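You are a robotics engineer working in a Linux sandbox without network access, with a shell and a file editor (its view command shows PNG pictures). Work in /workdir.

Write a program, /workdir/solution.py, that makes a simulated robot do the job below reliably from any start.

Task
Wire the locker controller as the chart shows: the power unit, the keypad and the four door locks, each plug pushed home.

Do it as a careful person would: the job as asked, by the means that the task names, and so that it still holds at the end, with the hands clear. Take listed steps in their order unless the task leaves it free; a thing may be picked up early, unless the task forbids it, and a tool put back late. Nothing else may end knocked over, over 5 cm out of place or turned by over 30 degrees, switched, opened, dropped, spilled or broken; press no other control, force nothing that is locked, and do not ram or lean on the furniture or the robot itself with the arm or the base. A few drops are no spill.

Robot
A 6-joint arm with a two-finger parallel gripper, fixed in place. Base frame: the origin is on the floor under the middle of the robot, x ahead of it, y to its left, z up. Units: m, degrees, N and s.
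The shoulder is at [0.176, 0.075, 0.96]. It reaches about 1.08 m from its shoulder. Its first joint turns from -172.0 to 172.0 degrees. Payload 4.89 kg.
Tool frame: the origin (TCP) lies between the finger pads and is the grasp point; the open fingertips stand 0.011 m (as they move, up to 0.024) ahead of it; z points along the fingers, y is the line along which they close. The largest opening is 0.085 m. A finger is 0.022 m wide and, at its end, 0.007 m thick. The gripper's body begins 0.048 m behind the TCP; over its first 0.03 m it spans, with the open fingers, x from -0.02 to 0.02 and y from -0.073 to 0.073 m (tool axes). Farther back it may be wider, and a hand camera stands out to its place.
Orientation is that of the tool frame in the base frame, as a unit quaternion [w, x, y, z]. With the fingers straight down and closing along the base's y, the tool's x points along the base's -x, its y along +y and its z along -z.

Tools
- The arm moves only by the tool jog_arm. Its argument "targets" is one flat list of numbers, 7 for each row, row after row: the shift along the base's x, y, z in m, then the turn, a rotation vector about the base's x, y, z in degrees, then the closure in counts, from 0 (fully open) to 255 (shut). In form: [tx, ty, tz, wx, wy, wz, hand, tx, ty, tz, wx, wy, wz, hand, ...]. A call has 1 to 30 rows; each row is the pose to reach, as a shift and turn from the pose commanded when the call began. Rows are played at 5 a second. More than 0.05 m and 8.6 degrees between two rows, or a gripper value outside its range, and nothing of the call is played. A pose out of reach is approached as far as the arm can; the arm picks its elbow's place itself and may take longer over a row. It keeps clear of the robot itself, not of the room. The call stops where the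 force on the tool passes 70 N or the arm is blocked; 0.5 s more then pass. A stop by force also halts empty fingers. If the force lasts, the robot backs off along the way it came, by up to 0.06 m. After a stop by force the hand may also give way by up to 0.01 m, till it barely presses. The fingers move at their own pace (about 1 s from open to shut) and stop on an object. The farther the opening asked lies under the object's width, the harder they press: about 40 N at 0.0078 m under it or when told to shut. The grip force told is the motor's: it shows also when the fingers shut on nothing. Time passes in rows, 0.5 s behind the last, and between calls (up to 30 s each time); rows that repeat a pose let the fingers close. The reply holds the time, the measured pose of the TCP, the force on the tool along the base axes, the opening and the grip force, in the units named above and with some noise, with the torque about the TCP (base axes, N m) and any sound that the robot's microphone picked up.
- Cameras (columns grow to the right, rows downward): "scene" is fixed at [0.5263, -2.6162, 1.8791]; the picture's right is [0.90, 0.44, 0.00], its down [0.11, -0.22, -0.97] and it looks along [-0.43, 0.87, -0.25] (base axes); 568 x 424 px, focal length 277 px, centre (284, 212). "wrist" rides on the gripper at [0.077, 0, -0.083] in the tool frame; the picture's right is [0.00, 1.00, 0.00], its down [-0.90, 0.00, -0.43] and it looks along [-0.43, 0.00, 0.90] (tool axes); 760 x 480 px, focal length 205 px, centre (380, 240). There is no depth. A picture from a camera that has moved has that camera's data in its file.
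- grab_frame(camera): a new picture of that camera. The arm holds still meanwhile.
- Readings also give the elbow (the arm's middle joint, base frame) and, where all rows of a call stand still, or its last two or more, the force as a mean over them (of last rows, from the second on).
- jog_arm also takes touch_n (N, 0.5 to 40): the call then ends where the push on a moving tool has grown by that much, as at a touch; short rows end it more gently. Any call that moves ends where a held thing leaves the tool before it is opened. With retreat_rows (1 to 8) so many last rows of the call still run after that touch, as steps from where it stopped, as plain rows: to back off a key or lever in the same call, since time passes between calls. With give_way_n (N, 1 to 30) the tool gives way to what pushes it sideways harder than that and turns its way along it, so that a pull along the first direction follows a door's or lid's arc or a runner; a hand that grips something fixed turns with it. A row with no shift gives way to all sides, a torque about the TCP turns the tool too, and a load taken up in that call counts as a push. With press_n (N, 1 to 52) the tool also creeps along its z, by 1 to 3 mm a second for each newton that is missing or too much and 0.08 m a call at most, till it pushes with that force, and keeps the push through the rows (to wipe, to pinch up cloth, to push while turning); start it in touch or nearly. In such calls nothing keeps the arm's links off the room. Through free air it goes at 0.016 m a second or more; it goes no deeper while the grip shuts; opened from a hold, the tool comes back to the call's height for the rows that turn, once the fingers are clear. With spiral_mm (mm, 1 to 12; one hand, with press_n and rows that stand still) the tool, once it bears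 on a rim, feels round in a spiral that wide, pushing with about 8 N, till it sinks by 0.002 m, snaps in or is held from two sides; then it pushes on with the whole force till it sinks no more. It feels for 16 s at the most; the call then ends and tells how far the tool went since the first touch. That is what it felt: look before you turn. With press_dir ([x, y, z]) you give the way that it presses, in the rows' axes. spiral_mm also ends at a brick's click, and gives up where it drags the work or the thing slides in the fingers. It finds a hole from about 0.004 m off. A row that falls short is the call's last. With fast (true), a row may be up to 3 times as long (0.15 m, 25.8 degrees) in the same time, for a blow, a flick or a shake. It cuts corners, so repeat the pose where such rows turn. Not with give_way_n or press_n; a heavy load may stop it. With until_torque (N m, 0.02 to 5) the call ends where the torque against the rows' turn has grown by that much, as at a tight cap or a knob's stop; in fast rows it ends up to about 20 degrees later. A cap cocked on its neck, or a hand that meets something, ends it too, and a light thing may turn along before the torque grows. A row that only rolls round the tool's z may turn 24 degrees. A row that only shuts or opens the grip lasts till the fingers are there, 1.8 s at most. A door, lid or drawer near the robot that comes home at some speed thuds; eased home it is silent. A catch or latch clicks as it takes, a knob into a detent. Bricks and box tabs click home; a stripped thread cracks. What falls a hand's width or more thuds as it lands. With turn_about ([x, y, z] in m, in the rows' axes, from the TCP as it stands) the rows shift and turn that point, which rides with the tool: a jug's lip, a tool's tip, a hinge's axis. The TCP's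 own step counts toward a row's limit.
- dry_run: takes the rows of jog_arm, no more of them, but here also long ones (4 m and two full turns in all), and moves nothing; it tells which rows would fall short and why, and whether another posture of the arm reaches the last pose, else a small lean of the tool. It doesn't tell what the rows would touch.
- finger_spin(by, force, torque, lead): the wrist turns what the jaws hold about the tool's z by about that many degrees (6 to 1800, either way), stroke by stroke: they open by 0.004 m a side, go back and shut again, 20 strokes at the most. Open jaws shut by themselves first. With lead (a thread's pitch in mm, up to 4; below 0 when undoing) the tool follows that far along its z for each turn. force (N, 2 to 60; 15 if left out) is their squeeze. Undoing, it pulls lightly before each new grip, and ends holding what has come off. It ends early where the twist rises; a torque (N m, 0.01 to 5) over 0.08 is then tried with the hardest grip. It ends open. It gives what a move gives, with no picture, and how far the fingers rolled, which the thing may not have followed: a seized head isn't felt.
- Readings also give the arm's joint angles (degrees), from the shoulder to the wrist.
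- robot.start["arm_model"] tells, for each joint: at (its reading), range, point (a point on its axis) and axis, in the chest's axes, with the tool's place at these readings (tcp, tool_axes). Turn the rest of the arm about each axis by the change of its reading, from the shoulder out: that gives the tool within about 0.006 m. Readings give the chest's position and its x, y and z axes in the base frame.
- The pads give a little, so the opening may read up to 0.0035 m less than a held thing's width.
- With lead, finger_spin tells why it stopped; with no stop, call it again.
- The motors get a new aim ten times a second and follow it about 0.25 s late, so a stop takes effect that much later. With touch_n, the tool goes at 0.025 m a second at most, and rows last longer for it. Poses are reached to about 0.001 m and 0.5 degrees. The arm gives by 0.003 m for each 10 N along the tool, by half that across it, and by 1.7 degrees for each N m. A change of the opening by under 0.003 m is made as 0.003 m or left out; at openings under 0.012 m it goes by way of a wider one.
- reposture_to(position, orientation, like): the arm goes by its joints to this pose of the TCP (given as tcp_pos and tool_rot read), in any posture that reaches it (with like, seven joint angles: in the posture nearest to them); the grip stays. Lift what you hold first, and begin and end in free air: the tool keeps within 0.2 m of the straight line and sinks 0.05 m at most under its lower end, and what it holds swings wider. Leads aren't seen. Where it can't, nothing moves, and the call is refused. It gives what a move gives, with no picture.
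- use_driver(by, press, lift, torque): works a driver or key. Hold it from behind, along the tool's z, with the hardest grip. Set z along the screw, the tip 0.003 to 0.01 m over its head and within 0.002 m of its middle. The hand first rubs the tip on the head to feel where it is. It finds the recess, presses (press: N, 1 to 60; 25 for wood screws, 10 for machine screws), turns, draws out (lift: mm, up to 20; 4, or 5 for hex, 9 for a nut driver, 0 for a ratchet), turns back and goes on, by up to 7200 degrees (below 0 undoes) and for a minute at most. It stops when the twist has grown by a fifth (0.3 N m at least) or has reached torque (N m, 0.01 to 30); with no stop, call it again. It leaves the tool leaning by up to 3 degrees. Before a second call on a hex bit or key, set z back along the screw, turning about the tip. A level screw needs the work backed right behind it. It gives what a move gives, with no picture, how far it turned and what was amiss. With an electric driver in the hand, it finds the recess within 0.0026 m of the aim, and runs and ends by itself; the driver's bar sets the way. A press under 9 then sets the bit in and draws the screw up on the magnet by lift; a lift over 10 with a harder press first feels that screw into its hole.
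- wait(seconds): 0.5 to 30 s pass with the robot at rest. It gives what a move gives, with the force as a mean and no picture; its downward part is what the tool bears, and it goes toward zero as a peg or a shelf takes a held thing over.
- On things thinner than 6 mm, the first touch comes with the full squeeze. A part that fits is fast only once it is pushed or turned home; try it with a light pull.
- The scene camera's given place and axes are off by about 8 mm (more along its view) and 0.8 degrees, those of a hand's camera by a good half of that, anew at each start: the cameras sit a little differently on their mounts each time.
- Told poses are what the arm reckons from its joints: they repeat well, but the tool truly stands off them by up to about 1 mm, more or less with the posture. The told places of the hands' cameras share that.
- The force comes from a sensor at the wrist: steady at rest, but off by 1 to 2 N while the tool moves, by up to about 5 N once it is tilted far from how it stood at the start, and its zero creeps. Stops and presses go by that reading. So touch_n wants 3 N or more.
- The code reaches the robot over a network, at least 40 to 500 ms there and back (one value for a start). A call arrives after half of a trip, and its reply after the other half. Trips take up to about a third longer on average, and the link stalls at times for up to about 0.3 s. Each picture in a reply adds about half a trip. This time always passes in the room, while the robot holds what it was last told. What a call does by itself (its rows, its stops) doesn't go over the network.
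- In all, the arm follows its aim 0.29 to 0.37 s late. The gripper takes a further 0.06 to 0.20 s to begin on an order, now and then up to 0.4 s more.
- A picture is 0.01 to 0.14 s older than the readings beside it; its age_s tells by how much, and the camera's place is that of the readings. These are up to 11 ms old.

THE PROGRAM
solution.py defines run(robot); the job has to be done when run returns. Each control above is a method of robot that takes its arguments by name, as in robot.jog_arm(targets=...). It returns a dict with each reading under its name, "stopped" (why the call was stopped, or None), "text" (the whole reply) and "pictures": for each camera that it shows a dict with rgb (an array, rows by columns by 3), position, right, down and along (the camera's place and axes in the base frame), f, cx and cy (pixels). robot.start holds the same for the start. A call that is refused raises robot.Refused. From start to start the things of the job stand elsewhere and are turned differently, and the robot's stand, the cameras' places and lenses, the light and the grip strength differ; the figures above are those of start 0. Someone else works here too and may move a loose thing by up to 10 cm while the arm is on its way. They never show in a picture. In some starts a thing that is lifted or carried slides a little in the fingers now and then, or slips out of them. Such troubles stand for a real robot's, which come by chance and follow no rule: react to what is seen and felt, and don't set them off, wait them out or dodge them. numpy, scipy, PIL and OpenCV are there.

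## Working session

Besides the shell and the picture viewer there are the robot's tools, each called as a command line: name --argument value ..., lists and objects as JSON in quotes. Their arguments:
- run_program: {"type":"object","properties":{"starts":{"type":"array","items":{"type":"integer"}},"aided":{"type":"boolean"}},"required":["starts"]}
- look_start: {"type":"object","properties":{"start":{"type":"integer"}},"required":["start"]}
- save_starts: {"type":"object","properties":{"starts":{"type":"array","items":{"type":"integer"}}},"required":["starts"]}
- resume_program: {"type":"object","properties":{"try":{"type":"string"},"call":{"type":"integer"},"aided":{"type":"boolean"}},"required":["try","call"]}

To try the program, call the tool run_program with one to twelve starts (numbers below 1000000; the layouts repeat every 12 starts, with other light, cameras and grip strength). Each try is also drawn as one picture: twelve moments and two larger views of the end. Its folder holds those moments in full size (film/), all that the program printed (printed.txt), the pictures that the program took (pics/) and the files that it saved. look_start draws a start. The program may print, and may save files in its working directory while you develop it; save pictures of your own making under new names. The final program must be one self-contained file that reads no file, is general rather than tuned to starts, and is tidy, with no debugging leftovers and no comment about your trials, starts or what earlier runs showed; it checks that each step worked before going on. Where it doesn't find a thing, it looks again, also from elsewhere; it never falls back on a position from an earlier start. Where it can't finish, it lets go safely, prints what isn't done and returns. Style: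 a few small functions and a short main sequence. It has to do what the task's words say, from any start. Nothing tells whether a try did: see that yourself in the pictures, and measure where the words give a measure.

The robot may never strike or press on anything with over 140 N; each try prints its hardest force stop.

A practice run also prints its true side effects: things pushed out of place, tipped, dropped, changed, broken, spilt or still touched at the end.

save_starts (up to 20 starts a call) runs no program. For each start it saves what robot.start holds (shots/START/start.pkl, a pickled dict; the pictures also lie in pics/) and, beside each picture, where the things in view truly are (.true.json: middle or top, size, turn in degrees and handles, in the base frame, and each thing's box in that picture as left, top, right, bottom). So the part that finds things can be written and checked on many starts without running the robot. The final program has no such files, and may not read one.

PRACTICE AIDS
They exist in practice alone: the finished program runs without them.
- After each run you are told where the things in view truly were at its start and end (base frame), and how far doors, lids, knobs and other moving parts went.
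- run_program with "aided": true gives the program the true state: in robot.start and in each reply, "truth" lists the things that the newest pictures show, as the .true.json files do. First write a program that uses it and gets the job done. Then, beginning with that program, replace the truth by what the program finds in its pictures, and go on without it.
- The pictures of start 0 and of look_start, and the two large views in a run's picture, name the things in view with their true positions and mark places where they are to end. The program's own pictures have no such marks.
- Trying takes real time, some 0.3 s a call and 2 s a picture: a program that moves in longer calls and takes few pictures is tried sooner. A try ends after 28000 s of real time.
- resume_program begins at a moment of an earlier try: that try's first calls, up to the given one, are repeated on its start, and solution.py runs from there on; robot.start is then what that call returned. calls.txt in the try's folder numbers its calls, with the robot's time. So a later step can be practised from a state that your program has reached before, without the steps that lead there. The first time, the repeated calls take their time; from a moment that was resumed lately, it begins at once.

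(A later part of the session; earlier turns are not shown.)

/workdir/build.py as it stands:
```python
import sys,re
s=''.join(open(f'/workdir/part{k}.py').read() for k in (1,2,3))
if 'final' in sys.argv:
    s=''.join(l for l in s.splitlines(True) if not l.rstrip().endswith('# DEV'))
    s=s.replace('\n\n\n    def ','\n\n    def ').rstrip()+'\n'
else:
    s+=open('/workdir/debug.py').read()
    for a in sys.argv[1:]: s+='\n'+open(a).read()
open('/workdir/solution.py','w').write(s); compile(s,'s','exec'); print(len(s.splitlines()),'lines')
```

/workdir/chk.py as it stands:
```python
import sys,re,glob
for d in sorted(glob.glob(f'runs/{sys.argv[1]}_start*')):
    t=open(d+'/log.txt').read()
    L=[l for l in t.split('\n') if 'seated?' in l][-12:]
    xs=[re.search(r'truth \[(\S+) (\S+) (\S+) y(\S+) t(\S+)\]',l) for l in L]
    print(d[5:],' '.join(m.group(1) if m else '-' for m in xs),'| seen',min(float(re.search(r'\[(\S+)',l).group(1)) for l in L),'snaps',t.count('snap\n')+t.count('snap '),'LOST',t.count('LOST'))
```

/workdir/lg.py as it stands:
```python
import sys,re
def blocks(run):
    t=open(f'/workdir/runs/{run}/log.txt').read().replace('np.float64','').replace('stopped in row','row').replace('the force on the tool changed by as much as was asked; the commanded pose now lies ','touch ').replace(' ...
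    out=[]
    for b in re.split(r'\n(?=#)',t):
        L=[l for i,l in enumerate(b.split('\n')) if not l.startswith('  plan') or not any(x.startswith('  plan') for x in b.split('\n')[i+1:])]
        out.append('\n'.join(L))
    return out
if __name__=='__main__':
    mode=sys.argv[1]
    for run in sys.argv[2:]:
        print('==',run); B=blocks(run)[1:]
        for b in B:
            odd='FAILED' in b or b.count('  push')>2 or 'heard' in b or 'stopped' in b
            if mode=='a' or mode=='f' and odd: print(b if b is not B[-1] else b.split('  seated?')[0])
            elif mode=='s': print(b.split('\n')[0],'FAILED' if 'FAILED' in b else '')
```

run_program --starts '[56,1065,1079,1087,1040,1049,1024,1091,1089,1021,1047,1033]' --aided true

```text
start 56: the program ran to its end; ended at 850 s after 450 calls; force stops 0; side effects: none; picture: runs/030_start56/film.png
truly, at the start (base frame, m): black lead middle [0.819, -0.229, 0.743]; black plug middle [0.942, -0.089, 0.747], turned -42.0 degrees; black plug middle [0.694, -0.366, 0.747], turned 138.0 degrees; white lead middle [0.411, -0.606, 0.743]; white plug middle [0.568, -0.508, 0.747], turned -58.0 degrees; red lead middle [0.72, -0.298, 0.743]; red plug middle [0.592, -0.435, 0.747], turned 138.0 degrees; yellow lead middle [0.734, -0.114, 0.743]; yellow plug middle [0.871, 0.014, 0.747], turned -47.0 degrees; yellow plug middle [0.596, -0.24, 0.747], turned 133.0 degrees; green lead middle [0.39, -0.474, 0.744]; green plug middle [0.477, -0.307, 0.747], turned -25.0 degrees; blue lead middle [0.373, -0.436, 0.743]; blue plug middle [0.538, -0.347, 0.747], turned -60.0 degrees
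truly, at the end (base frame, m): white lead middle [0.403, -0.608, 0.761]; white plug middle [0.548, -0.548, 0.772], turned -134.0 degrees; white plug middle [0.343, -0.753, 0.772], turned -136.0 degrees; red lead middle [0.608, -0.377, 0.756]; red plug middle [0.578, -0.521, 0.772], turned -135.0 degrees; green lead middle [0.461, -0.527, 0.757]; green plug middle [0.606, -0.493, 0.772], turned -135.0 degrees; green plug middle [0.426, -0.673, 0.772], turned -136.0 degrees; blue lead middle [0.519, -0.465, 0.758]; blue plug middle [0.49, -0.61, 0.772], turned -135.0 degrees; wiring chart middle [0.779, -0.719, 0.873], turned -147.0 degrees
failures 1
All twelve plugs are home.

start 1065: the program ran to its end; ended at 902 s after 449 calls; force stops 0; side effects: none; picture: runs/030_start1065/film.png
truly, at the start (base frame, m): black lead middle [0.542, 0.259, 0.744]; black plug middle [0.398, 0.375, 0.747], turned 51.0 degrees; red lead middle [0.582, 0.206, 0.743]; red plug middle [0.487, 0.368, 0.747], turned 30.0 degrees; red plug middle [0.674, 0.044, 0.747], turned -150.0 degrees; yellow lead middle [0.444, 0.239, 0.743]; yellow plug middle [0.295, 0.353, 0.747], turned 52.0 degrees; yellow plug middle [0.592, 0.124, 0.747], turned -128.0 degrees; green lead middle [0.886, -0.132, 0.743]; blue lead middle [0.771, -0.098, 0.743]; blue plug middle [0.622, 0.015, 0.747], turned 53.0 degrees
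truly, at the end (base frame, m): white lead middle [0.888, -0.092, 0.76]; white plug middle [0.831, 0.053, 0.772], turned -44.0 degrees; white plug middle [1.036, -0.152, 0.772], turned -46.0 degrees; red lead middle [0.66, 0.112, 0.755]; red plug middle [0.804, 0.083, 0.772], turned -46.0 degrees; yellow lead middle [0.601, 0.174, 0.759]; yellow plug middle [0.748, 0.14, 0.772], turned -46.0 degrees; green lead middle [0.814, -0.033, 0.755]; green plug middle [0.776, 0.111, 0.772], turned -45.0 degrees; green plug middle [0.956, -0.069, 0.772], turned -45.0 degrees; blue lead middle [0.748, 0.022, 0.761]; blue plug middle [0.72, 0.168, 0.772], turned -44.0 degrees; blue plug middle [0.893, -0.005, 0.772], turned -45.0 degrees
failures 3
All twelve plugs are home.

start 1079: the program ran to its end; ended at 863 s after 393 calls; force stops 0; side effects: none; picture: runs/030_start1079/film.png
truly, at the start (base frame, m): black lead middle [0.602, 0.292, 0.743]; black plug middle [0.466, 0.419, 0.747], turned 47.0 degrees; white lead middle [0.79, 0.043, 0.743]; white plug middle [0.651, 0.165, 0.747], turned 48.0 degrees; red lead middle [0.427, 0.344, 0.743]; red plug middle [0.326, 0.503, 0.747], turned 32.0 degrees; red plug middle [0.526, 0.186, 0.747], turned -148.0 degrees; yellow lead middle [0.446, 0.148, 0.743]; yellow plug middle [0.316, 0.283, 0.747], turned 44.0 degrees; yellow plug middle [0.574, 0.011, 0.747], turned -136.0 degrees; green plug middle [0.754, 0.032, 0.747], turned 57.0 degrees; blue lead middle [0.808, -0.145, 0.743]; blue plug middle [0.671, -0.016, 0.747], turned 46.0 degrees
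truly, at the end (base frame, m): white lead middle [0.856, 0.014, 0.76]; white plug middle [0.796, 0.159, 0.772], turned -44.0 degrees; white plug middle [1.001, -0.046, 0.772], turned -46.0 degrees; red plug middle [0.712, 0.246, 0.772], turned -45.0 degrees; yellow lead middle [0.624, 0.217, 0.759]; yellow plug middle [0.769, 0.189, 0.772], turned -45.0 degrees; green lead middle [0.776, 0.071, 0.756]; green plug middle [0.74, 0.217, 0.772], turned -45.0 degrees; green plug middle [0.921, 0.037, 0.772], turned -46.0 degrees; blue lead middle [0.713, 0.13, 0.757]; blue plug middle [0.857, 0.101, 0.772], turned -46.0 degrees; wiring chart middle [0.917, 0.376, 0.873], turned -53.0 degrees
failures 0
All twelve plugs are home.

start 1087: the program ran to its end; ended at 904 s after 391 calls; force stops 0; side effects: none; picture: runs/030_start1087/film.png
truly, at the start (base frame, m): black lead middle [0.544, 0.385, 0.743]; black plug middle [0.66, 0.242, 0.747], turned -143.0 degrees; white lead middle [0.882, 0.095, 0.743]; white plug middle [0.764, 0.237, 0.747], turned 39.0 degrees; white plug middle [0.999, -0.049, 0.747], turned -141.0 degrees; red lead middle [0.532, 0.27, 0.743]; red plug middle [0.68, 0.156, 0.747], turned -127.0 degrees; yellow lead middle [0.466, 0.391, 0.744]; yellow plug middle [0.638, 0.317, 0.748], turned -109.0 degrees; green lead middle [0.868, -0.013, 0.744]; green plug middle [0.74, 0.121, 0.747], turned 43.0 degrees; green plug middle [0.999, -0.143, 0.747], turned -136.0 degrees; blue lead middle [0.908, -0.042, 0.743]; blue plug middle [0.819, 0.121, 0.747], turned 29.0 degrees; blue plug middle [0.995, -0.207, 0.747], turned -152.0 degrees
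truly, at the end (base frame, m): black lead middle [0.58, 0.361, 0.759]; black plug middle [0.725, 0.301, 0.772], turned -46.0 degrees; white lead middle [0.929, 0.015, 0.755]; white plug middle [0.867, 0.159, 0.772], turned -45.0 degrees; white plug middle [1.071, -0.046, 0.772], turned -46.0 degrees; red lead middle [0.696, 0.217, 0.758]; red plug middle [0.84, 0.189, 0.772], turned -46.0 degrees; yellow lead middle [0.638, 0.281, 0.756]; yellow plug middle [0.783, 0.246, 0.772], turned -46.0 degrees; green lead middle [0.784, 0.129, 0.757]; green plug middle [0.755, 0.274, 0.772], turned -45.0 degrees; green plug middle [0.928, 0.101, 0.772], turned -45.0 degrees; blue lead middle [0.846, 0.072, 0.755]; blue plug middle [0.811, 0.217, 0.772], turned -44.0 degrees; blue plug middle [0.991, 0.036, 0.772], turned -45.0 degrees; wiring chart middle [1.015, 0.388, 0.873], turned -47.0 degrees
failures 0
All twelve plugs are home.

start 1040: the program ran to its end; ended at 1015 s after 479 calls; force stops 0; side effects: none; picture: runs/030_start1040/film.png
truly, at the start (base frame, m): black lead middle [0.819, -0.228, 0.743]; black plug middle [0.942, -0.089, 0.747], turned -42.0 degrees; black plug middle [0.695, -0.366, 0.747], turned 138.0 degrees; white lead middle [0.411, -0.606, 0.743]; white plug middle [0.568, -0.507, 0.747], turned -58.0 degrees; white plug middle [0.253, -0.702, 0.747], turned 122.0 degrees; red lead middle [0.72, -0.297, 0.743]; red plug middle [0.846, -0.158, 0.747], turned -42.0 degrees; red plug middle [0.592, -0.435, 0.747], turned 138.0 degrees; yellow lead middle [0.734, -0.114, 0.743]; yellow plug middle [0.596, -0.24, 0.747], turned 133.0 degrees; green lead middle [0.39, -0.474, 0.744]; green plug middle [0.477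, -0.307, 0.747], turned -25.0 degrees; green plug middle [0.272, -0.617, 0.747], turned 133.0 degrees; blue lead middle [0.373, -0.436, 0.743]; blue plug middle [0.538, -0.347, 0.747], turned -60.0 degrees
truly, at the end (base frame, m): white lead middle [0.403, -0.608, 0.759]; white plug middle [0.548, -0.547, 0.771], turned -135.0 degrees; white plug middle [0.343, -0.753, 0.772], turned -136.0 degrees; red lead middle [0.608, -0.376, 0.756]; red plug middle [0.578, -0.521, 0.772], turned -136.0 degrees; green lead middle [0.461, -0.528, 0.757]; green plug middle [0.606, -0.493, 0.772], turned -135.0 degrees; green plug middle [0.426, -0.673, 0.772], turned -135.0 degrees; blue lead middle [0.518, -0.465, 0.757]; blue plug middle [0.49, -0.61, 0.772], turned -135.0 degrees; wiring chart middle [0.779, -0.718, 0.873], turned -147.0 degrees
failures 1
All twelve plugs are home.

start 1049: the program ran to its end; ended at 776 s after 383 calls; force stops 0; side effects: none; picture: runs/030_start1049/film.png
truly, at the start (base frame, m): black lead middle [0.577, 0.275, 0.743]; black plug middle [0.434, 0.392, 0.747], turned 50.0 degrees; black plug middle [0.72, 0.155, 0.747], turned -130.0 degrees; white lead middle [0.784, 0.062, 0.743]; white plug middle [0.63, 0.16, 0.747], turned 62.0 degrees; white plug middle [0.934, -0.045, 0.747], turned -125.0 degrees; red lead middle [0.418, 0.283, 0.743]; red plug middle [0.555, 0.156, 0.747], turned -133.0 degrees; yellow lead middle [0.393, 0.217, 0.743]; yellow plug middle [0.517, 0.077, 0.747], turned -138.0 degrees; green lead middle [0.857, -0.027, 0.743]; green plug middle [0.7, 0.067, 0.747], turned 65.0 degrees; green plug middle [1.012, -0.128, 0.747], turned -122.0 degrees; blue lead middle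 [0.663, -0.018, 0.743]; blue plug middle [0.539, 0.123, 0.747], turned 41.0 degrees
truly, at the end (base frame, m): white lead middle [0.852, 0.014, 0.759]; white plug middle [0.796, 0.159, 0.772], turned -45.0 degrees; white plug middle [0.999, -0.046, 0.772], turned -50.0 degrees; red plug middle [0.712, 0.246, 0.772], turned -46.0 degrees; yellow lead middle [0.624, 0.217, 0.758]; yellow plug middle [0.769, 0.189, 0.772], turned -45.0 degrees; green lead middle [0.776, 0.072, 0.756]; green plug middle [0.741, 0.217, 0.772], turned -45.0 degrees; green plug middle [0.921, 0.037, 0.772], turned -46.0 degrees; blue lead middle [0.713, 0.13, 0.756]; blue plug middle [0.857, 0.101, 0.772], turned -45.0 degrees
failures 0
All twelve plugs are home.

start 1024: the program ran to its end; ended at 912 s after 438 calls; force stops 0; side effects: none; picture: runs/030_start1024/film.png
truly, at the start (base frame, m): black lead middle [0.603, 0.325, 0.743]; black plug middle [0.467, 0.452, 0.747], turned 47.0 degrees; red lead middle [0.561, 0.221, 0.743]; red plug middle [0.399, 0.317, 0.747], turned 59.0 degrees; yellow lead middle [0.406, 0.292, 0.743]; yellow plug middle [0.302, 0.448, 0.747], turned 35.0 degrees; yellow plug middle [0.519, 0.142, 0.747], turned -145.0 degrees; blue plug middle [0.733, -0.042, 0.747], turned 53.0 degrees
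truly, at the end (base frame, m): black plug middle [0.69, 0.266, 0.772], turned -45.0 degrees; white lead middle [0.891, -0.021, 0.76]; white plug middle [0.831, 0.124, 0.772], turned -45.0 degrees; white plug middle [1.036, -0.081, 0.772], turned -46.0 degrees; red lead middle [0.66, 0.183, 0.756]; red plug middle [0.804, 0.154, 0.772], turned -46.0 degrees; yellow lead middle [0.6, 0.244, 0.759]; yellow plug middle [0.747, 0.21, 0.772], turned -45.0 degrees; green lead middle [0.749, 0.094, 0.755]; green plug middle [0.72, 0.238, 0.772], turned -45.0 degrees; green plug middle [0.893, 0.065, 0.772], turned -45.0 degrees; blue lead middle [0.81, 0.036, 0.759]; blue plug middle [0.776, 0.182, 0.772], turned -45.0 degrees; blue plug middle [0.956, 0.002, 0.772], turned -45.0 degrees
failures 2
All twelve plugs are home.

start 1091: the program ran to its end; ended at 792 s after 391 calls; force stops 0; side effects: none; picture: runs/030_start1091/film.png
truly, at the start (base frame, m): black lead middle [0.602, 0.292, 0.743]; black plug middle [0.466, 0.419, 0.747], turned 47.0 degrees; black plug middle [0.737, 0.165, 0.747], turned -133.0 degrees; white plug middle [0.651, 0.165, 0.747], turned 48.0 degrees; red lead middle [0.427, 0.344, 0.743]; red plug middle [0.326, 0.503, 0.747], turned 32.0 degrees; red plug middle [0.526, 0.186, 0.747], turned -148.0 degrees; yellow lead middle [0.446, 0.148, 0.743]; yellow plug middle [0.316, 0.283, 0.747], turned 44.0 degrees; yellow plug middle [0.574, 0.011, 0.747], turned -136.0 degrees; green lead middle [0.909, -0.073, 0.743]; green plug middle [0.754, 0.032, 0.747], turned 57.0 degrees; blue lead middle [0.808, -0.145, 0.743]; blue plug middle [0.671, -0.016, 0.747], turned 46.0 degrees; blue plug middle [0.942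, -0.276, 0.747], turned -134.0 degrees
truly, at the end (base frame, m): white lead middle [0.856, 0.014, 0.76]; white plug middle [0.796, 0.159, 0.772], turned -44.0 degrees; white plug middle [1.001, -0.046, 0.772], turned -45.0 degrees; red plug middle [0.712, 0.246, 0.772], turned -46.0 degrees; yellow lead middle [0.624, 0.217, 0.759]; yellow plug middle [0.769, 0.189, 0.772], turned -45.0 degrees; green lead middle [0.776, 0.071, 0.756]; green plug middle [0.741, 0.217, 0.772], turned -45.0 degrees; green plug middle [0.921, 0.037, 0.772], turned -45.0 degrees; blue lead middle [0.713, 0.13, 0.757]; blue plug middle [0.857, 0.101, 0.772], turned -45.0 degrees; wiring chart middle [0.917, 0.376, 0.873], turned -53.0 degrees
failures 0
All twelve plugs are home.

start 1089: the program ran to its end; ended at 867 s after 452 calls; force stops 0; side effects: none; picture: runs/030_start1089/film.png
truly, at the start (base frame, m): black lead middle [0.542, 0.259, 0.744]; black plug middle [0.398, 0.375, 0.747], turned 51.0 degrees; black plug middle [0.684, 0.139, 0.747], turned -129.0 degrees; white lead middle [0.879, -0.041, 0.745]; white plug middle [0.726, 0.072, 0.747], turned 49.0 degrees; white plug middle [1.006, -0.171, 0.747], turned -131.0 degrees; red lead middle [0.582, 0.206, 0.743]; red plug middle [0.487, 0.368, 0.747], turned 30.0 degrees; red plug middle [0.674, 0.044, 0.747], turned -150.0 degrees; yellow lead middle [0.444, 0.239, 0.743]; yellow plug middle [0.295, 0.353, 0.747], turned 52.0 degrees; yellow plug middle [0.592, 0.124, 0.747], turned -128.0 degrees; green lead middle [0.886, -0.132, 0.743]; green plug middle [0.968, -0.301, 0.747], turned -154.0 degrees; blue lead middle [0.771, -0.098, 0.743]; blue plug middle [0.622,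 0.015, 0.747], turned 53.0 degrees
truly, at the end (base frame, m): black plug middle [0.69, 0.195, 0.772], turned -46.0 degrees; white lead middle [0.888, -0.093, 0.76]; white plug middle [0.831, 0.053, 0.772], turned -44.0 degrees; white plug middle [1.036, -0.152, 0.772], turned -46.0 degrees; red lead middle [0.661, 0.112, 0.756]; red plug middle [0.804, 0.083, 0.772], turned -45.0 degrees; yellow lead middle [0.601, 0.174, 0.759]; yellow plug middle [0.748, 0.14, 0.772], turned -46.0 degrees; green lead middle [0.815, -0.034, 0.756]; green plug middle [0.776, 0.111, 0.772], turned -46.0 degrees; green plug middle [0.956, -0.069, 0.772], turned -45.0 degrees; blue lead middle [0.748, 0.023, 0.761]; blue plug middle [0.72, 0.168, 0.772], turned -45.0 degrees; blue plug middle [0.893, -0.005, 0.772], turned -45.0 degrees
failures 3
All twelve plugs are home.

start 1021: the program ran to its end; ended at 794 s after 426 calls; force stops 0; side effects: none; picture: runs/030_start1021/film.png
truly, at the start (base frame, m): black lead middle [0.568, 0.297, 0.743]; black plug middle [0.422, 0.412, 0.747], turned 51.0 degrees; black plug middle [0.712, 0.18, 0.747], turned -129.0 degrees; white lead middle [0.89, -0.011, 0.743]; white plug middle [0.787, 0.143, 0.747], turned 33.0 degrees; red lead middle [0.484, 0.278, 0.743]; red plug middle [0.361, 0.421, 0.747], turned 41.0 degrees; red plug middle [0.605, 0.135, 0.747], turned -139.0 degrees; yellow lead middle [0.491, 0.154, 0.743]; yellow plug middle [0.361, 0.289, 0.747], turned 44.0 degrees; yellow plug middle [0.62, 0.018, 0.747], turned -136.0 degrees; green lead middle [0.876, -0.078, 0.743]; green plug middle [0.771, 0.077, 0.747], turned 34.0 degrees; blue lead middle [0.903, -0.168, 0.743];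 blue plug middle [0.799, -0.012, 0.747], turned 38.0 degrees
truly, at the end (base frame, m): black lead middle [0.58, 0.29, 0.761]; black plug middle [0.725, 0.23, 0.772], turned -46.0 degrees; white lead middle [0.926, -0.057, 0.76]; white plug middle [0.867, 0.088, 0.772], turned -44.0 degrees; white plug middle [1.071, -0.116, 0.772], turned -46.0 degrees; red lead middle [0.638, 0.209, 0.758]; red plug middle [0.783, 0.175, 0.772], turned -45.0 degrees; yellow lead middle [0.695, 0.147, 0.759]; yellow plug middle [0.84, 0.118, 0.772], turned -45.0 degrees; green lead middle [0.785, 0.059, 0.755]; green plug middle [0.755, 0.203, 0.772], turned -45.0 degrees; green plug middle [0.928, 0.03, 0.772], turned -45.0 degrees; blue lead middle [0.846, 0.001, 0.756]; blue plug middle [0.812, 0.147, 0.772], turned -45.0 degrees; blue plug middle [0.992, -0.034, 0.772], turned -45.0 degrees; wiring chart middle [1.024, 0.304, 0.873], turned -43.0 degrees
failures 1
All twelve plugs are home.

start 1047: the program ran to its end; ended at 1055 s after 454 calls; force stops 0; side effects: none; picture: runs/030_start1047/film.png
truly, at the start (base frame, m): black lead middle [0.607, 0.348, 0.743]; black plug middle [0.498, 0.497, 0.747], turned 36.0 degrees; black plug middle [0.715, 0.196, 0.747], turned -144.0 degrees; white lead middle [0.858, 0.116, 0.743]; white plug middle [0.728, 0.248, 0.747], turned 44.0 degrees; white plug middle [0.986, -0.018, 0.747], turned -136.0 degrees; red lead middle [0.536, 0.273, 0.743]; red plug middle [0.426, 0.425, 0.747], turned 35.0 degrees; red plug middle [0.643, 0.119, 0.747], turned -145.0 degrees; yellow lead middle [0.465, 0.325, 0.743]; yellow plug middle [0.373, 0.488, 0.747], turned 31.0 degrees; yellow plug middle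 [0.566, 0.167, 0.747], turned -149.0 degrees; green lead middle [0.908, -0.033, 0.743]; green plug middle [0.799, 0.12, 0.747], turned 35.0 degrees; green plug middle [1.016, -0.186, 0.747], turned -145.0 degrees; blue lead middle [0.883, -0.107, 0.743]
truly, at the end (base frame, m): black plug middle [0.725, 0.301, 0.772], turned -46.0 degrees; white lead middle [0.927, 0.014, 0.761]; white plug middle [0.867, 0.159, 0.772], turned -44.0 degrees; white plug middle [1.072, -0.046, 0.772], turned -46.0 degrees; red lead middle [0.695, 0.217, 0.758]; red plug middle [0.84, 0.189, 0.772], turned -46.0 degrees; yellow lead middle [0.637, 0.281, 0.757]; yellow plug middle [0.783, 0.246, 0.772], turned -45.0 degrees; green lead middle [0.787, 0.129, 0.754]; green plug middle [0.755, 0.274, 0.772], turned -45.0 degrees; green plug middle [0.928, 0.101, 0.772], turned -45.0 degrees; blue lead middle [0.846, 0.072, 0.757]; blue plug middle [0.812, 0.217, 0.772], turned -45.0 degrees; blue plug middle [0.992, 0.037, 0.772], turned -45.0 degrees
failures 1
All twelve plugs are home.

start 1033: the program ran to its end; ended at 928 s after 471 calls; force stops 0; side effects: none; picture: runs/030_start1033/film.png
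truly, at the start (base frame, m): black lead middle [0.568, 0.297, 0.743]; black plug middle [0.422, 0.412, 0.747], turned 51.0 degrees; black plug middle [0.712, 0.18, 0.747], turned -129.0 degrees; white lead middle [0.89, -0.011, 0.743]; white plug middle [0.787, 0.143, 0.747], turned 33.0 degrees; white plug middle [0.991, -0.167, 0.747], turned -147.0 degrees; red lead middle [0.484, 0.278, 0.743]; red plug middle [0.605, 0.135, 0.747], turned -139.0 degrees; yellow lead middle [0.491, 0.154, 0.743]; yellow plug middle [0.361, 0.289, 0.747], turned 44.0 degrees; yellow plug middle [0.62, 0.018, 0.747], turned -136.0 degrees; green lead middle [0.876, -0.078, 0.743]; green plug middle [0.771, 0.077, 0.747], turned 34.0 degrees; green plug middle [0.979, -0.235, 0.747], turned -146.0 degrees; blue lead middle [0.903, -0.168, 0.743]; blue plug middle [0.799, -0.012, 0.747], turned 38.0 degrees
truly, at the end (base frame, m): black plug middle [0.724, 0.23, 0.772], turned -46.0 degrees; white lead middle [0.926, -0.057, 0.76]; white plug middle [0.867, 0.088, 0.772], turned -44.0 degrees; white plug middle [1.071, -0.116, 0.772], turned -46.0 degrees; red lead middle [0.638, 0.209, 0.757]; red plug middle [0.782, 0.174, 0.771], turned -45.0 degrees; yellow lead middle [0.695, 0.147, 0.759]; yellow plug middle [0.84, 0.118, 0.771], turned -45.0 degrees; green lead middle [0.786, 0.059, 0.754]; green plug middle [0.755, 0.203, 0.772], turned -45.0 degrees; green plug middle [0.928, 0.03, 0.772], turned -45.0 degrees; blue lead middle [0.846, 0.0, 0.756]; blue plug middle [0.812, 0.146, 0.772], turned -44.0 degrees; blue plug middle [0.992, -0.034, 0.772], turned -45.0 degrees; wiring chart middle [1.024, 0.304, 0.873], turned -43.0 degrees
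failures 2
All twelve plugs are home.
```

```bash
cd /workdir && python3 build.py final; python3 chk.py 030; for d in runs/030_*; do echo -n "${d:9}: "; grep -c "^chart" $d/log.txt | tr '\n' ' '; grep "^support" $d/log.txt | cut -c9-48 | tr '\n' ' '; echo; done; python3 lg.py f 030_start56 030_start1040 030_start1024 030_start1021 030_start1047 030_start1033 | grep -v "  look\|  plan" | cut -c1-150
```

```text
966 lines
030_start1021 -0.4 0.3 0.3 -0.3 0.3 0.3 1.0 0.3 0.2 0.3 0.4 0.3 | seen -0.5 snaps 12 LOST 0
030_start1024 0.9 0.8 0.7 0.8 0.7 -0.0 0.7 0.6 0.5 0.6 0.6 0.4 | seen -1.0 snaps 12 LOST 0
030_start1033 -0.4 0.4 1.2 -0.6 0.8 -0.6 0.9 1.0 0.9 1.2 1.4 1.4 | seen -0.8 snaps 12 LOST 0
030_start1040 -0.2 0.5 -0.2 -0.0 -0.8 0.6 -0.1 -0.0 -0.8 0.8 0.1 0.1 | seen -0.6 snaps 12 LOST 0
030_start1047 -0.1 0.6 -0.1 0.1 0.7 0.7 0.8 0.8 0.7 0.8 0.9 0.8 | seen 0.1 snaps 12 LOST 0
030_start1049 1.1 0.9 0.9 0.2 0.8 0.8 0.8 0.7 0.6 0.7 0.6 -1.0 | seen -1.1 snaps 12 LOST 0
030_start1065 -0.0 0.5 -0.2 -0.2 0.4 0.4 -0.3 -0.3 -0.5 0.3 -0.5 -0.6 | seen -0.3 snaps 12 LOST 0
030_start1079 0.1 -0.0 0.0 -0.6 0.0 0.0 -0.7 0.1 -0.1 0.1 0.1 0.0 | seen -0.5 snaps 12 LOST 0
030_start1087 -0.5 0.2 -0.4 -0.2 0.5 0.5 -0.1 0.6 0.5 0.8 -0.5 0.2 | seen -1.9 snaps 12 LOST 0
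030_start1089 0.6 0.4 0.4 0.5 1.1 1.1 0.4 0.3 0.2 1.0 0.3 0.1 | seen -0.5 snaps 12 LOST 0
030_start1091 -1.7 -0.3 -0.2 -0.7 -0.1 -0.1 -0.0 0.0 -0.1 0.1 0.2 0.2 | seen -0.5 snaps 12 LOST 0
030_start56 0.6 1.1 0.3 0.3 0.9 0.9 0.2 0.1 -0.0 0.8 -0.0 -0.2 | seen -0.6 snaps 12 LOST 0
start1021: 2 [3 3 6 5 5 3 3 5 5 5 4 3] mount [ 1.9 -1 
start1024: 2 [3 3 6 5 5 3 3 5 5 5 3 3] mount [ 2.2 -0 
start1033: 2 [3 3 5 5 5 3 3 5 5 5 3 3] mount [-1.4 -1 
start1040: 2 [3 3 6 5 5 3 3 5 5 5 3 3] mount [-6.  -3 
start1047: 2 [3 3 4 5 5 3 3 5 5 5 3 3] mount [-0.8 -1 
start1049: 2 [3 3 5 5 5 3 3 5 5 5 4 3] mount [ 0.9 -4 
start1065: 2 [3 4 5 5 5 4 4 5 5 5 3 3] mount [-5.4  0 
start1079: 2 [3 4 5 5 5 3 3 5 5 5 3 3] mount [ 1.  -5 
start1087: 2 [3 3 5 5 4 3 3 5 5 5 3 3] mount [-0.9 -1 
start1089: 2 [3 3 6 5 5 3 3 5 5 5 4 3] mount [ 0.7  0 
start1091: 2 [3 3 6 5 5 3 3 5 5 5 3 3] mount [ 0.8  0 
start56: 2 [3 4 5 5 5 3 3 5 5 5 3 3] mount [-3.7  1 
== 030_start56
# KEYS white(-29,-56,77d s0.96) call 45 of 12
  both white(-29,-56,77d s0.91) [-29.3 -56.4 0.0 y77.1] 0.0 truth [-0.8 -1.0 0.9 y-0 t90]
  take [0.2 -0.3 -0.1 y-0.2 p0.0 r-0.1]
  width 0.0173 [0.3 1.1 0.7]
  lifted 0.0173
  standoff 0 0.0173 truth [0.7 -0.2 0.8 y1 t91] [  0.558 -13.087]
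  push [-9.0 0.3 0.6 y0.3 p0.5 r0.1] [-3.   0.9  1. ] 
  push [-8.8 0.1 -0.8 y-0.1 p0.8 r-0.1] [-4.   0.4  1.2] 
  push [-6.1 -0.1 -0.1 y0.2 p0.8 r0.3] [-1.5 -0.6  0.5] 
  push [-8.9 -0.1 -0.0 y-0.2 p0.5 r-0.3] [-1.7  0.1  0.4] 
  push [-6.8 -0.9 0.8 y0.2 p0.4 r-0.5] [-2.1 -0.5  2.4] 
  push [-8.8 -0.3 -0.3 y-0.3 p0.2 r-0.1] [-4.1  0.4  1.8] 
  push [-8.5 -0.2 -0.2 y-0.8 p0.4 r0.2] [-2.  -0.3  1.3] 
  put down at [-120.0 -56.4 7.5 y77.1]
  FAILED
== 030_start1040
# KEYS white(-29,-56,76d s1.01) call 77 of 12
  both white(-29,-57,77d s0.91) [-28.8 -56.7 0.0 y77.2] 0.0 truth [0.1 0.6 -0.7 y-0 t90]
  take [-0.1 -0.0 -0.1 y0.1 p0.4 r0.2]
  width 0.016 [ 0.9 -0.9  3. ]
  lifted 0.016
  standoff 0 0.016 truth [0.3 0.1 1.4 y1 t90] [  0.561 -13.27 ]
  push [-6.9 0.1 -1.1 y-0.1 p1.2 r-0.1] [-1.9 -0.6 -0.9] 
  push [-9.1 -0.2 0.3 y0.1 p0.3 r-0.2] [-1.9 -0.8  0.2] 
  push [-7.1 0.9 -0.9 y-0.2 p0.8 r-0.0] [-1.7 -0.8 -0.6] 
  push [-8.8 0.0 -0.8 y-0.0 p0.7 r0.1] [-0.2 -0.2 -0.1] 
  push [-7.3 -0.3 0.9 y-0.2 p0.2 r0.2] [-1.8 -0.7  2.2] 
  push [-8.7 0.1 0.6 y0.3 p0.5 r-0.2] [-1.7 -1.  -0.1] 
  push [-9.0 0.4 0.2 y-0.2 p0.3 r-0.2] [-3.   0.2  0.6] 
  put down at [-120.0 -56.7 7.5 y77.2]
  FAILED
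== 030_start1024
# D red(-94,-21,-76d s0.60) call 182 of 7
  both red(-94,-21,-76d s0.66) [-93.6 -20.8 0.0 y-76.3] 0.15 truth [0.3 0.0 -0.4 y0 t90]
  drag red [-105.4 49.1 3.0 y86.0] call 189
  take [-0.6 -0.3 0.5 y-0.3 p-0.2 r-0.2]
  width 0.0027 [0.4 0.3 1.1]
  FAILED
# lock 3 green(-103,-262,-82d s0.51) call 234 of 6
  both green(-103,-261,-82d s0.38) [-102.7 -261.3 0.0 y-82.1] 0.23 truth [-0.5 0.2 -0.4 y0 t90]
  drag green [-107.6 -192.1 3.0 y80.5] call 241
  take [-0.1 0.1 -0.1 y-0.0 p0.0 r0.2]
  width 0.0032 [-0.8  1.2  2.8]
  FAILED
== 030_start1021
# A green(-39,98,61d s0.68) call 218 of 6
  both green(-40,98,63d s0.39) [-39.6 98.2 1.1 y63.1 p-4.4 r0.0] 0.0 truth [0.4 -0.4 -1.1 y-0 t90]
  drag green [-71.2 9.5 3.0 y80.5] call 225
  take [-0.2 -0.4 -0.0 y0.1 p0.1 r0.1]
  width 0.0032 [0.3 0.3 1.5]
  FAILED
== 030_start1047
# keypad white(-55,-311,-91d s0.82) call 45 of 12
  both white(-56,-310,-91d s0.81) [-55.6 -309.8 0.0 y-91.2] 0.0 truth [-0.3 0.9 -0.8 y0 t90]
  take [0.3 -0.1 0.2 y0.1 p-0.2 r0.1]
  width 0.0161 [-0.2  1.9 -1.1]
  lifted 0.0161
  standoff -1 0.0161 truth [1.2 0.5 0.4 y0 t92] [  0.791 -63.42 ]
  push [-6.4 0.3 -0.2 y-0.6 p0.0 r-0.9] [-1.6 -0.1  1.2] 
  push [-6.6 -1.1 -0.1 y-0.8 p0.3 r-1.1] [-1.9  0.1  0.5] 
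  push [-8.8 -0.0 0.5 y-1.1 p0.4 r-0.6] [-1.6 -0.1  1.3] 
  push [-8.4 -0.0 -0.4 y-0.5 p0.1 r-1.1] [ 0.1 -0.4  1.3] 
  push [-8.4 -0.3 -0.9 y-0.6 p0.6 r-0.6] [-1.1 -0.5  0.8] 
  push [-8.3 -0.5 1.3 y-1.0 p0.7 r-0.3] [-1.3  0.2  0.8] 
  push [-8.0 0.0 -0.6 y-1.0 p0.6 r-0.9] [-1.9 -0.6  1.1] 
  put down at [-98.0 -307.8 7.5 y-91.2]
  FAILED
# KEYS white(-64,-99,65d s0.96) call 184 of 9
  both white(-63,-99,66d s0.87) [-63.5 -99.2 0.0 y65.6] 0.0 truth [1.3 0.2 -0.8 y-1 t90]
  take [-0.1 -0.8 -3.9 y0.2 p-0.0 r0.2]
  width 0.0161 [ 1.9 -2.3 24.3]
   stopped: row 2: touch [-0.6 -1.6  3.9] {'touch_n': 10} call 196
  lifted 0.0161
  standoff 0 0.0161 truth [2.0 0.7 -0.7 y0 t90] [  0.663 -46.388]
  push [-1.8 0.4 -0.3 y-0.1 p0.5 r-0.2] [-1.3 -0.1 -0.5]  snap
  seated? [0.7 -0.5 0.0 y-0.1] 0.89 1.0 truth [0.7 0.4 -0.3 y0 t90]
== 030_start1033
# KEYS white(-32,-5,78d s1.02) call 45 of 12
  both white(-32,-5,79d s0.91) [-31.8 -5.2 0.0 y78.7] 0.0 truth [0.9 -0.4 -0.4 y-1 t90]
  take [0.3 0.0 0.4 y-0.1 p0.2 r-0.1]
  width 0.0159 [ 0.  -0.8  0.6]
  lifted 0.0159
  standoff 0 0.0159 truth [1.7 0.2 0.9 y0 t91] [  0.639 -50.708]
  push [-6.8 -0.1 -0.2 y-0.5 p1.0 r0.2] [-2.8 -2.5 -0.8] 
  push [-7.0 -0.9 -0.2 y-0.5 p0.9 r0.0] [-2.3 -2.3 -1.1] 
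  push [-9.0 -0.4 -0.3 y0.2 p0.6 r-0.2] [-1.6  0.6 -0.8] 
  push [-9.1 0.8 0.0 y0.0 p0.9 r0.3] [-3.   0.4 -1. ] 
  push [-6.9 0.1 1.5 y-0.2 p0.6 r0.3] [-4.2  1.5  2.2] 
  push [-9.0 -0.2 0.5 y0.3 p0.8 r0.0] [-2.3 -0.1  0.1] 
  push [-9.1 0.1 0.1 y-0.4 p0.4 r-0.2] [-2.2 -0.2 -1. ] 
  put down at [-120.0 -5.2 7.5 y78.7]
  FAILED
# A green(-39,97,60d s0.61) call 262 of 6
  both green(-39,98,61d s0.21) [-38.6 98.0 0.0 y61.4] 0.0 truth [0.9 0.6 -0.4 y1 t90]
  drag green [-70.9 15.6 3.0 y83.1] call 269
  take [0.1 -0.2 0.2 y0.3 p-0.2 r0.2]
  width 0.0033 [-0.5 -0.2 -0.4]
  FAILED
```

```bash
cd /workdir && sed -n '/-- arm$/,$p' solution.py | sed -n '44,420p'
```

```text
            tool = pose(0.0005 * inward / norm(inward)) @ tool
        angle = self.posture(tool)[1]
        return turned(tool, tool[:3, 3], angle - np.clip(angle, -WRIST_RANGE, WRIST_RANGE))

    def play(self, poses, **options):
        """Runs through tool poses in one call. True if nothing stopped it."""
        start = self.bench @ self.tool()
        rows = []
        for goal in self.bench @ np.array(poses):
            turn = Rotation.from_matrix(goal[:3, :3] @ start[:3, :3].T).as_rotvec(degrees=True)
            rows += [*(goal[:3, 3] - start[:3, 3]), *turn, self.closure]
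        self.reading = self.robot.jog_arm(targets=[float(value) for value in rows], **options)
        self.sounds += self.reading["text"].partition("heard:")[2].partition("\n")[0]
        return not self.reading["stopped"]

    def path(self, goal, step):
        """Poses on the straight way to goal, turning the way that the wrist allows."""
        start, goal = self.tool(), self.in_reach(goal)
        first, last = (Rotation.from_matrix((end @ hand((0, 0, 0)))[:3, :3]).as_euler("ZYX", degrees=True)
                       for end in (start, goal))
        turn = last - first
        turn[0] += 360 * round((self.posture(start)[1] - self.posture(goal)[1] - turn[0]) / 360)
        shift = goal[:3, 3] - start[:3, 3]
        count = int(max(norm(shift) / step, abs(turn).sum() / 8)) + 1
        return [self.in_reach(pose(start[:3, 3] + part * shift, *(first + part * turn)) @ hand((0, 0, 0)))
                for part in np.arange(1, count + 1) / count]

    def move(self, goal, step=0.04, **options):
        """Goes to a pose, in several calls if it is far. True if nothing stopped it."""
        for _ in range(6):
            path = self.path(goal, step)
            if not self.play(path[:18] + path[:18][-1:] * 2, **options):
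                return False
            if len(path) <= 18:
                return True
        return False

    def settle(self, goal, **options):
        """Moves, then takes out what is left of the error."""
        for _ in range(3):
            if not self.move(goal, **options):
                return False
            if norm(self.tool()[:3, 3] - goal[:3, 3]) < 0.0005:
                break
        return True

    def shift(self, vector, **options):
        return self.move(pose(vector) @ self.tool(), **options)

    def grip(self, closure):
        """Sets the fingers and returns their opening."""
        self.closure = closure
        self.play([self.tool()] * 4)
        return self.reading["opening"]


def vantage(target, yaw, lean, away):
    """The hand pose that shows target this far away from the camera, clear of the fingers."""
    return hand(target, yaw, lean) @ pose((0.3 * away - 0.076, 0, 0.083 - 0.954 * away))


# ---------------------------------------------------------------- looking round

class Stuck(Exception):
    """The job can't go on."""


def find_bench(arm):
    for bearing, height in ((0, 1.15), (45, 1.15), (10, 1.05), (-45, 1.15), (-25, 1.05), (30, 1.05)):
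        arm.move(pose(yaw=bearing) @ hand((0.55, 0, height), 0, 20))
        bench = find_controller(arm.look())
        if bench is not None:
            arm.move(bench @ hand((-0.05, 0, 0.26), 0, 20))
            bench = find_controller(arm.look())
        if bench is not None:
            return bench
    raise Stuck("the controller was not found")


def measure_sockets(arm):
    """Sets the bench frame and the camera's mount, and returns each socket's place."""
    sockets = np.array([(0, y, SOCKET_HEIGHT) for y, _ in SOCKETS.values()])
    views = []
    arm.move(hand((-0.05, 0, 0.2), 0, 20))
    for away in (0.17, 0.15, 0.19):
        for y, yaw, lean in ((0, 0, 20), (0.04, -40, 35), (0, 0, 52), (-0.04, 40, 35), (0.2, 35, 35), (0.35, 35, 40),
                             (0.33, -15, 35), (0.2, -20, 40), (-0.2, 15, 40), (-0.2, -35, 35), (-0.32, -15, 45),
                             (-0.38, -45, 45)):
            arm.move(vantage((0, y, SOCKET_HEIGHT), yaw, lean, away))
            views.append(arm.look().moved(after=inv(twist(arm.mount))))
        for reach in (0.015, 0.008, 0.003):
            sockets, arm.mount, support = adjust(views, sockets, arm.mount, reach)
        if support.min() >= 2:
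            frame = row_frame(sockets)
            arm.bench = arm.bench @ frame
            return {name: np.array([0, y, SOCKET_HEIGHT]) for name, y in zip(SOCKETS, apply(inv(frame), sockets)[:, 1])}
    raise Stuck("not all sockets were found")


def study_chart(arm):
    """The controller socket of each lock. Two readings have to agree."""
    readings = []
    for position in ((0.1, -0.1, 0.28), (0.1, -0.06, 0.26), (0.06, -0.12, 0.27), (0.04, 0, 0.3), (0.08, -0.18, 0.3)):
        arm.move(hand(position, 0, 55))
        letters = read_chart(arm.look())
        if letters and letters in readings:
            return {f"lock {number}": letter for number, letter in enumerate(letters, 1)}
        readings.append(letters)
    raise Stuck("the chart could not be read")


def distance(plug, other):
    return norm(plug.pose[:3, 3] - other.pose[:3, 3])


def distinct(plugs):
    """The plugs, best first, each only once."""
    kept = []
    for plug in sorted(plugs, key=lambda plug: -plug.score):
        if all(plug.colour != other.colour or distance(plug, other) > 0.022 for other in kept):
            kept.append(plug)
    return kept


def scan(arm, wanted):
    """The loose plugs of each colour, from left to right. wanted tells how many there should be."""
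    plugs, wide = [], (0.5, 0.16, -0.16, -0.5)
    for x, stations in ((-0.16, (0.32, 0, -0.32)), (-0.24, wide), (-0.08, wide)):
        missing = [colour for colour in wanted if sum(plug.colour == colour for plug in plugs) < wanted[colour]]
        for y in stations[::1 if arm.tool()[1, 3] > 0 else -1] if missing else ():
            arm.move(vantage((x + 0.09, y, 0), 0, 0, 0.32))
            view = arm.look()
            for colour in missing:
                plugs = distinct(plugs + find_plugs(view, colour, (x, y), 0.24))
    best = {colour: [plug for plug in plugs if plug.colour == colour][:count] for colour, count in wanted.items()}
    return {colour: sorted(found, key=lambda plug: -plug.pose[1, 3]) for colour, found in best.items()}


def gap_at(arm, colour, socket):
    """The gap between a socket's face and the plug in it, or None if it is empty."""
    arm.move(vantage(seat(socket)[:3, 3], 0, 0, 0.17))
    view = arm.look()
    plug = max((fit_plug([view], colour, seat(socket, gap), (0.004, 0.002, 0, 0, 0, 0.05), (1.6, 0.8), pin=False)
                for gap in (0, 0.005, 0.01)), key=lambda plug: plug.score)
    there = plug.score > 0.25 and on_top(view, plug.pose, view.shares[colour]) > 0.5
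    return -plug.pose[0, 3] - BODY[0] / 2 if there else None


# ---------------------------------------------------------------- handling

def hand_outline():
    """Points on the outside of the hand and its camera in the tool frame, with the fingers ajar."""
    profile = np.array([(0.011, 0.012, 0.0235), (0.011, 0.0195, 0.0235), (0.011, 0.02, -0.012),
                        (0.0135, 0.045, -0.025), (0.0135, 0.067, -0.07)])
    edge = np.vstack([np.linspace(start, end, 7) for start, end in zip(profile, profile[1:])])
    camera = box((0.036, 0.05, 0.036), (0.08, 0, -0.088))
    return np.vstack([edge * (x, y, 1) for x in (-1, 0, 1) for y in (-1, 1)] + [camera])


HAND_OUTLINE = hand_outline()


def clearance(tool, taken):
    """How far the hand stays from the bench, the devices and the plugs in the taken sockets."""
    x, y, z = apply(tool, HAND_OUTLINE).T
    plugs = [np.max([TAIL - BODY[0] / 2 - x, abs(y - socket[1]) - 0.008, z - 0.04], axis=0) for socket in taken]
    return np.min([z + 0.0015, np.maximum(-x, z - DEVICE_HEIGHT), *plugs])


def hold(lean, roll=0.0):
    """The tool's pose in the frame of the plug that it holds. The fingertips pass over cords on the bench."""
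    sine, cosine = np.sin(np.radians(lean)), np.cos(np.radians(lean))
    tips = 0.0045 + 0.0001 * abs(roll) - BODY[2] / 2
    return pose(roll=roll) @ hand((-0.002 - 0.0185 * sine, 0, tips + 0.0235 * cosine + 0.011 * sine), 0, lean)


def seat(socket, gap=0.0, slant=0.0):
    """A plug's pose with this gap between its body and the socket's face, slanted about the socket's mouth."""
    return pose(socket, slant, 0, slant) @ pose((-BODY[0] / 2 - gap, 0, 0))


def slant_for(arm, socket, grasp):
    """The least slant, within the socket's play, at which the arm can push a plug home. None if there is none."""
    return next((slant for slant in (0, 1, -1, 2, -2, 3, -3, 4, -4)
                 if arm.posture(seat(socket, -0.012, slant) @ grasp)[0] < FULL_STRETCH - 0.003), None)


def plan_grasp(arm, plug, socket, taken):
    """The tool's pose in the plug's frame that best suits both taking the plug and pushing it home."""
    options = []
    for lean, roll in itertools.product((0, 5, 10, 16, 22, 28, 34, 40, 46), (0, 5, -5, 10, -10)):
        tool, stretch = plug.pose @ hold(lean, roll), arm.posture(seat(socket, -0.012) @ hold(lean))[0]
        trouble = max(0.003 - clearance(tool, taken), 0) + max(arm.posture(tool)[0] - 0.805, 0)
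        strain = 20 if slant_for(arm, socket, hold(lean)) is None else 200 * max(stretch - 0.795, 0)
        options.append((1e4 * trouble + strain + 0.3 * abs(roll) + 0.02 * abs(lean - 10), hold(lean, roll)))
    return min(options, key=lambda option: option[0])[1]


def close_look(arm, plug, socket, taken):
    """The plug as it lies now, seen from the side and from above, and the picture from above. None if it is gone."""
    for _ in range(3):
        hover = pose((0, 0, 0.06)) @ plug.pose @ plan_grasp(arm, plug, socket, taken)
        across = plug.pose[:3, 1] * -np.sign(plug.pose[:3, 1] @ (plug.pose[:3, 3] - inv(arm.bench)[:3, 3]))
        views = []
        for offset in (0.07 * across + (0, 0, 0.025), (0, 0, 0)):
            arm.move(pose(offset) @ hover)
            views.append(arm.look())
        seen = [find_plugs(view, plug.colour, plug.pose[:2, 3], 0.13) for view in views]
        if not any(seen):
            return None
        before, plug = plug, min(seen[1] or seen[0], key=lambda other: distance(other, plug))
        if distance(before, plug) < 0.02 and before.pose[:3, 0] @ plug.pose[:3, 0] > 0.8:
            if any(distance(other, plug) < 0.006 for other in seen[0]):
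                plug = resting(fit_plug(views, plug.colour, plug.pose, (0.005, 0.005, 0.003, 0, 0.05, 0.1), (1.6, 0.8)))
            return plug, views[1]
    return None


def let_go(arm, closure=AJAR):
    arm.grip(closure)
    arm.move(pose((0, 0, max(0.1 - arm.tool()[2, 3], 0.03))) @ arm.tool(), step=0.02)


def take(arm, tool):
    """Comes down gently, to the pose or onto a cord just above it, and shuts the fingers. Returns the width held."""
    arm.closure, tool = AJAR, arm.in_reach(tool)
    arm.move(pose((0, 0, 0.05)) @ tool)
    if arm.move(pose((0, 0, 0.002)) @ tool, step=0.004, touch_n=8):
        arm.settle(tool, touch_n=15)
    return arm.grip(SHUT) if norm(arm.tool()[:3, 3] - tool[:3, 3]) < 0.005 else 0.0


def push_in(arm, colour, grasp, socket, slant):
    """Pushes the held plug, harder only once its pin has entered. It ends "home", "jammed" or "outside"."""
    pin, ahead = pin_of(colour)[0], seat(socket, 0, slant)[:3, 0]
    arm.sounds, outcome = "", "jammed"
    for force in (22, 40, 40):
        steps = np.arange(0.0015, max((seat(socket, -0.022) @ grasp - arm.tool())[0, 3], 0.002), 0.0015)[:30]
        arm.play([pose(step * ahead) @ arm.tool() for step in steps], touch_n=force)
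        gap = -(arm.tool() @ inv(grasp))[0, 3] - BODY[0] / 2
        if "snap" in arm.sounds:
            return "home"
        if gap > pin - 0.002 or not arm.holds():
            outcome = "outside"
            break
    arm.shift(ahead * (gap - pin - 0.008), step=0.005)
    return outcome


def insert(arm, colour, grasp, socket):
    """Carries the held plug to its socket and pushes it home, trying round the mouth if it does not enter."""
    slant = slant_for(arm, socket, grasp)
    raised = pose((-0.01, 0, CARRY_HEIGHT - SOCKET_HEIGHT))
    if slant is None or not arm.move(raised @ seat(socket, 0.025, slant) @ grasp, touch_n=12):
        return False
    for y, z in ((0, 0), (0.0013, 0), (-0.0013, 0), (0, 0.002), (0, -0.002), (0.0026, 0), (-0.0026, 0)):
        aim = socket + (0, y, z + 0.0004)
        if not (arm.holds() and arm.settle(seat(aim, pin_of(colour)[0] + 0.009, slant) @ grasp, touch_n=12)):
            break
        outcome = push_in(arm, colour, grasp, aim, slant)
        if outcome != "outside":
            return outcome == "home"
    return False


def free_spot(view, plug):
    """A flat pose on the open bench near the plug, turned as the plug is."""
    wish = np.array([min(plug.pose[0, 3], -0.12), np.clip(plug.pose[1, 3], -0.33, 0.4), 0])
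    points, room, _ = room_on_bench(view, plug.colour, wish)
    spot = points[np.argmax(np.minimum(room, 0.028) - 0.15 * norm(points - wish, axis=1))]
    return pose((*spot[:2], BODY[2] / 2), heading(plug.pose[:, 0]))


def put_down(arm, spot, grasp):
    """Lowers the held plug to a pose on the bench."""
    arm.move(pose((0, 0, 0.04)) @ spot @ grasp, touch_n=15)
    arm.move(spot @ grasp, step=0.004, touch_n=8)


def straighten(arm, anchor, socket, grasp):
    """Gently draws the lead straight from the socket at its other end, so that its held plug settles flat."""
    way = pose(anchor - (0.04, 0, 0), 110 * np.sign(socket[1] - anchor[1]))
    if arm.move(way @ pose((0.28, 0, 0)) @ grasp, touch_n=10):
        arm.move(way @ pose((0.42, 0, 0)) @ grasp, step=0.002, touch_n=3.5)
    arm.move(pose((0, 0, 0.02 - (arm.tool() @ inv(grasp))[2, 3])) @ arm.tool() @ pose((0.005, 0, 0)), touch_n=8)


def drag_out(arm, colour, place):
    """Pulls a plug that is hard to get at into the open, by a free stretch of its cord."""
    arm.move(vantage((np.clip(place[0], -0.14, -0.08), place[1], 0), 0, 0, 0.24))
    cord = free_cord(arm.look(), colour, place)
    if cord is None:
        return
    away = (cord[:3, 3] - place) * (1, 1, 0)
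    pull = 0.07 * away / norm(away) - (0.04, 0, 0)
    pull[0] = max(pull[0], -0.25 - cord[0, 3])
    if 0.0005 < take(arm, hand(cord[:3, 3] * (1, 1, 0) + (0, 0, 0.0252), heading(cord[:, 0]))) < 0.007:
        arm.shift((0, 0, 0.012), touch_n=10)
        arm.shift(pull, step=0.008, touch_n=10)
    let_go(arm)


def lift(arm, plug, taken):
    """Draws the held plug back from under any cord on its pin, then raises it."""
    back = pose((0, 0, 0.004) - 0.018 * plug.pose[:3, 0] * (1, 1, 0)) @ arm.tool()
    if clearance(back, taken) > 0.003:
        arm.move(back, step=0.01, touch_n=10)
    return arm.shift((0, 0, CARRY_HEIGHT - plug.pose[2, 3]), touch_n=10) and arm.holds()


def pick_up(arm, plug, socket, taken, misses):
    """Lifts a plug and returns the grasp and a spot to put it back. Or else readies it for the next try."""
    arm.closure = AJAR
    arm.move(pose((0, 0, 0.12)) @ plug.pose @ hold(10))
    plug, view = close_look(arm, plug, socket, taken) or (plug, None)
    if view is None and misses % 3 != 2:
        return None
    grasp = plan_grasp(arm, plug, socket, taken)
    tool = plug.pose @ grasp
    blocked = clearance(tool, taken) < 0 or arm.posture(tool)[0] > FULL_STRETCH
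    if blocked or misses % 3 == 2 or (misses % 3 == 0 and on_top(view, plug.pose, foreign(view, plug.colour)) > 0.1):
        drag_out(arm, plug.colour, plug.pose[:3, 3])
        return None
    width = take(arm, tool)
    grasp = inv(plug.pose) @ pose((0, 0, arm.tool()[2, 3] - tool[2, 3])) @ tool
    if 0.014 < width < 0.0185 and lift(arm, plug, taken):
        return grasp, free_spot(view, plug)
    let_go(arm)
    return None


def deliver(arm, colour, socket, anchor, failures, grasp, spot):
    """Plugs the held plug in, or else lays it down again. anchor: the socket that holds its other end, if any."""
    on_its_side = arm.reading["opening"] < (BODY[1] + BODY[2]) / 2
    home = insert(arm, colour, grasp, socket)
    if not home and arm.holds():
        arm.shift((0, 0, max(CARRY_HEIGHT - (arm.tool() @ inv(grasp))[2, 3], 0)), touch_n=15)
        if anchor is not None and (on_its_side or failures % 3 == 2):
            straighten(arm, anchor, socket, grasp)
        else:
            put_down(arm, spot, grasp)
    let_go(arm, AJAR if home else OPEN)
    return home


def stays_home(arm, colour, socket):
    """Whether a look shows the socket's plug home. One that stands out is first pushed again."""
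    gap = gap_at(arm, colour, socket)
    if gap is not None and gap > 0.0025:
        grasp = plan_grasp(arm, Plug(colour, seat(socket, gap), 1), socket, [socket + (0, 1, 0)])
        if take(arm, seat(socket, gap) @ grasp) > 0.014:
            push_in(arm, colour, grasp, socket, 0)
        let_go(arm)
        gap = gap_at(arm, colour, socket)
    return gap is not None and gap < 0.004


# ---------------------------------------------------------------- the job

# By socket name: its place, its lead's colour, the socket at the lead's other end, and how the work on it stands.
Job = namedtuple("Job", "sockets leads partner seated failures misses")


def share_out(chart, loose, sockets):
    """Each lead's two sockets. Locks get the coloured leads that lie nearest to them."""
    locks = list(chart.items())
    middles = [np.mean([plug.pose[1, 3] for plug in loose[colour]] or 0) for colour in COLOURED]
    distances = np.subtract.outer(middles, [np.mean([sockets[name][1] for name in pair]) for pair in locks])
    order = linear_sum_assignment(distances ** 2)[1]
    return {"black": ("power unit", "POWER"), "white": ("keypad", "KEYS"),
            **{colour: locks[k] for colour, k in zip(COLOURED, order)}}


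def plan_job(arm, chart, sockets, seated):
    links = share_out(chart, scan(arm, dict.fromkeys(TINTS, 2)), sockets)
    leads = {name: colour for colour, names in links.items() for name in names}
    partner = {name: other for names in links.values() for name, other in (names, names[::-1])}
```

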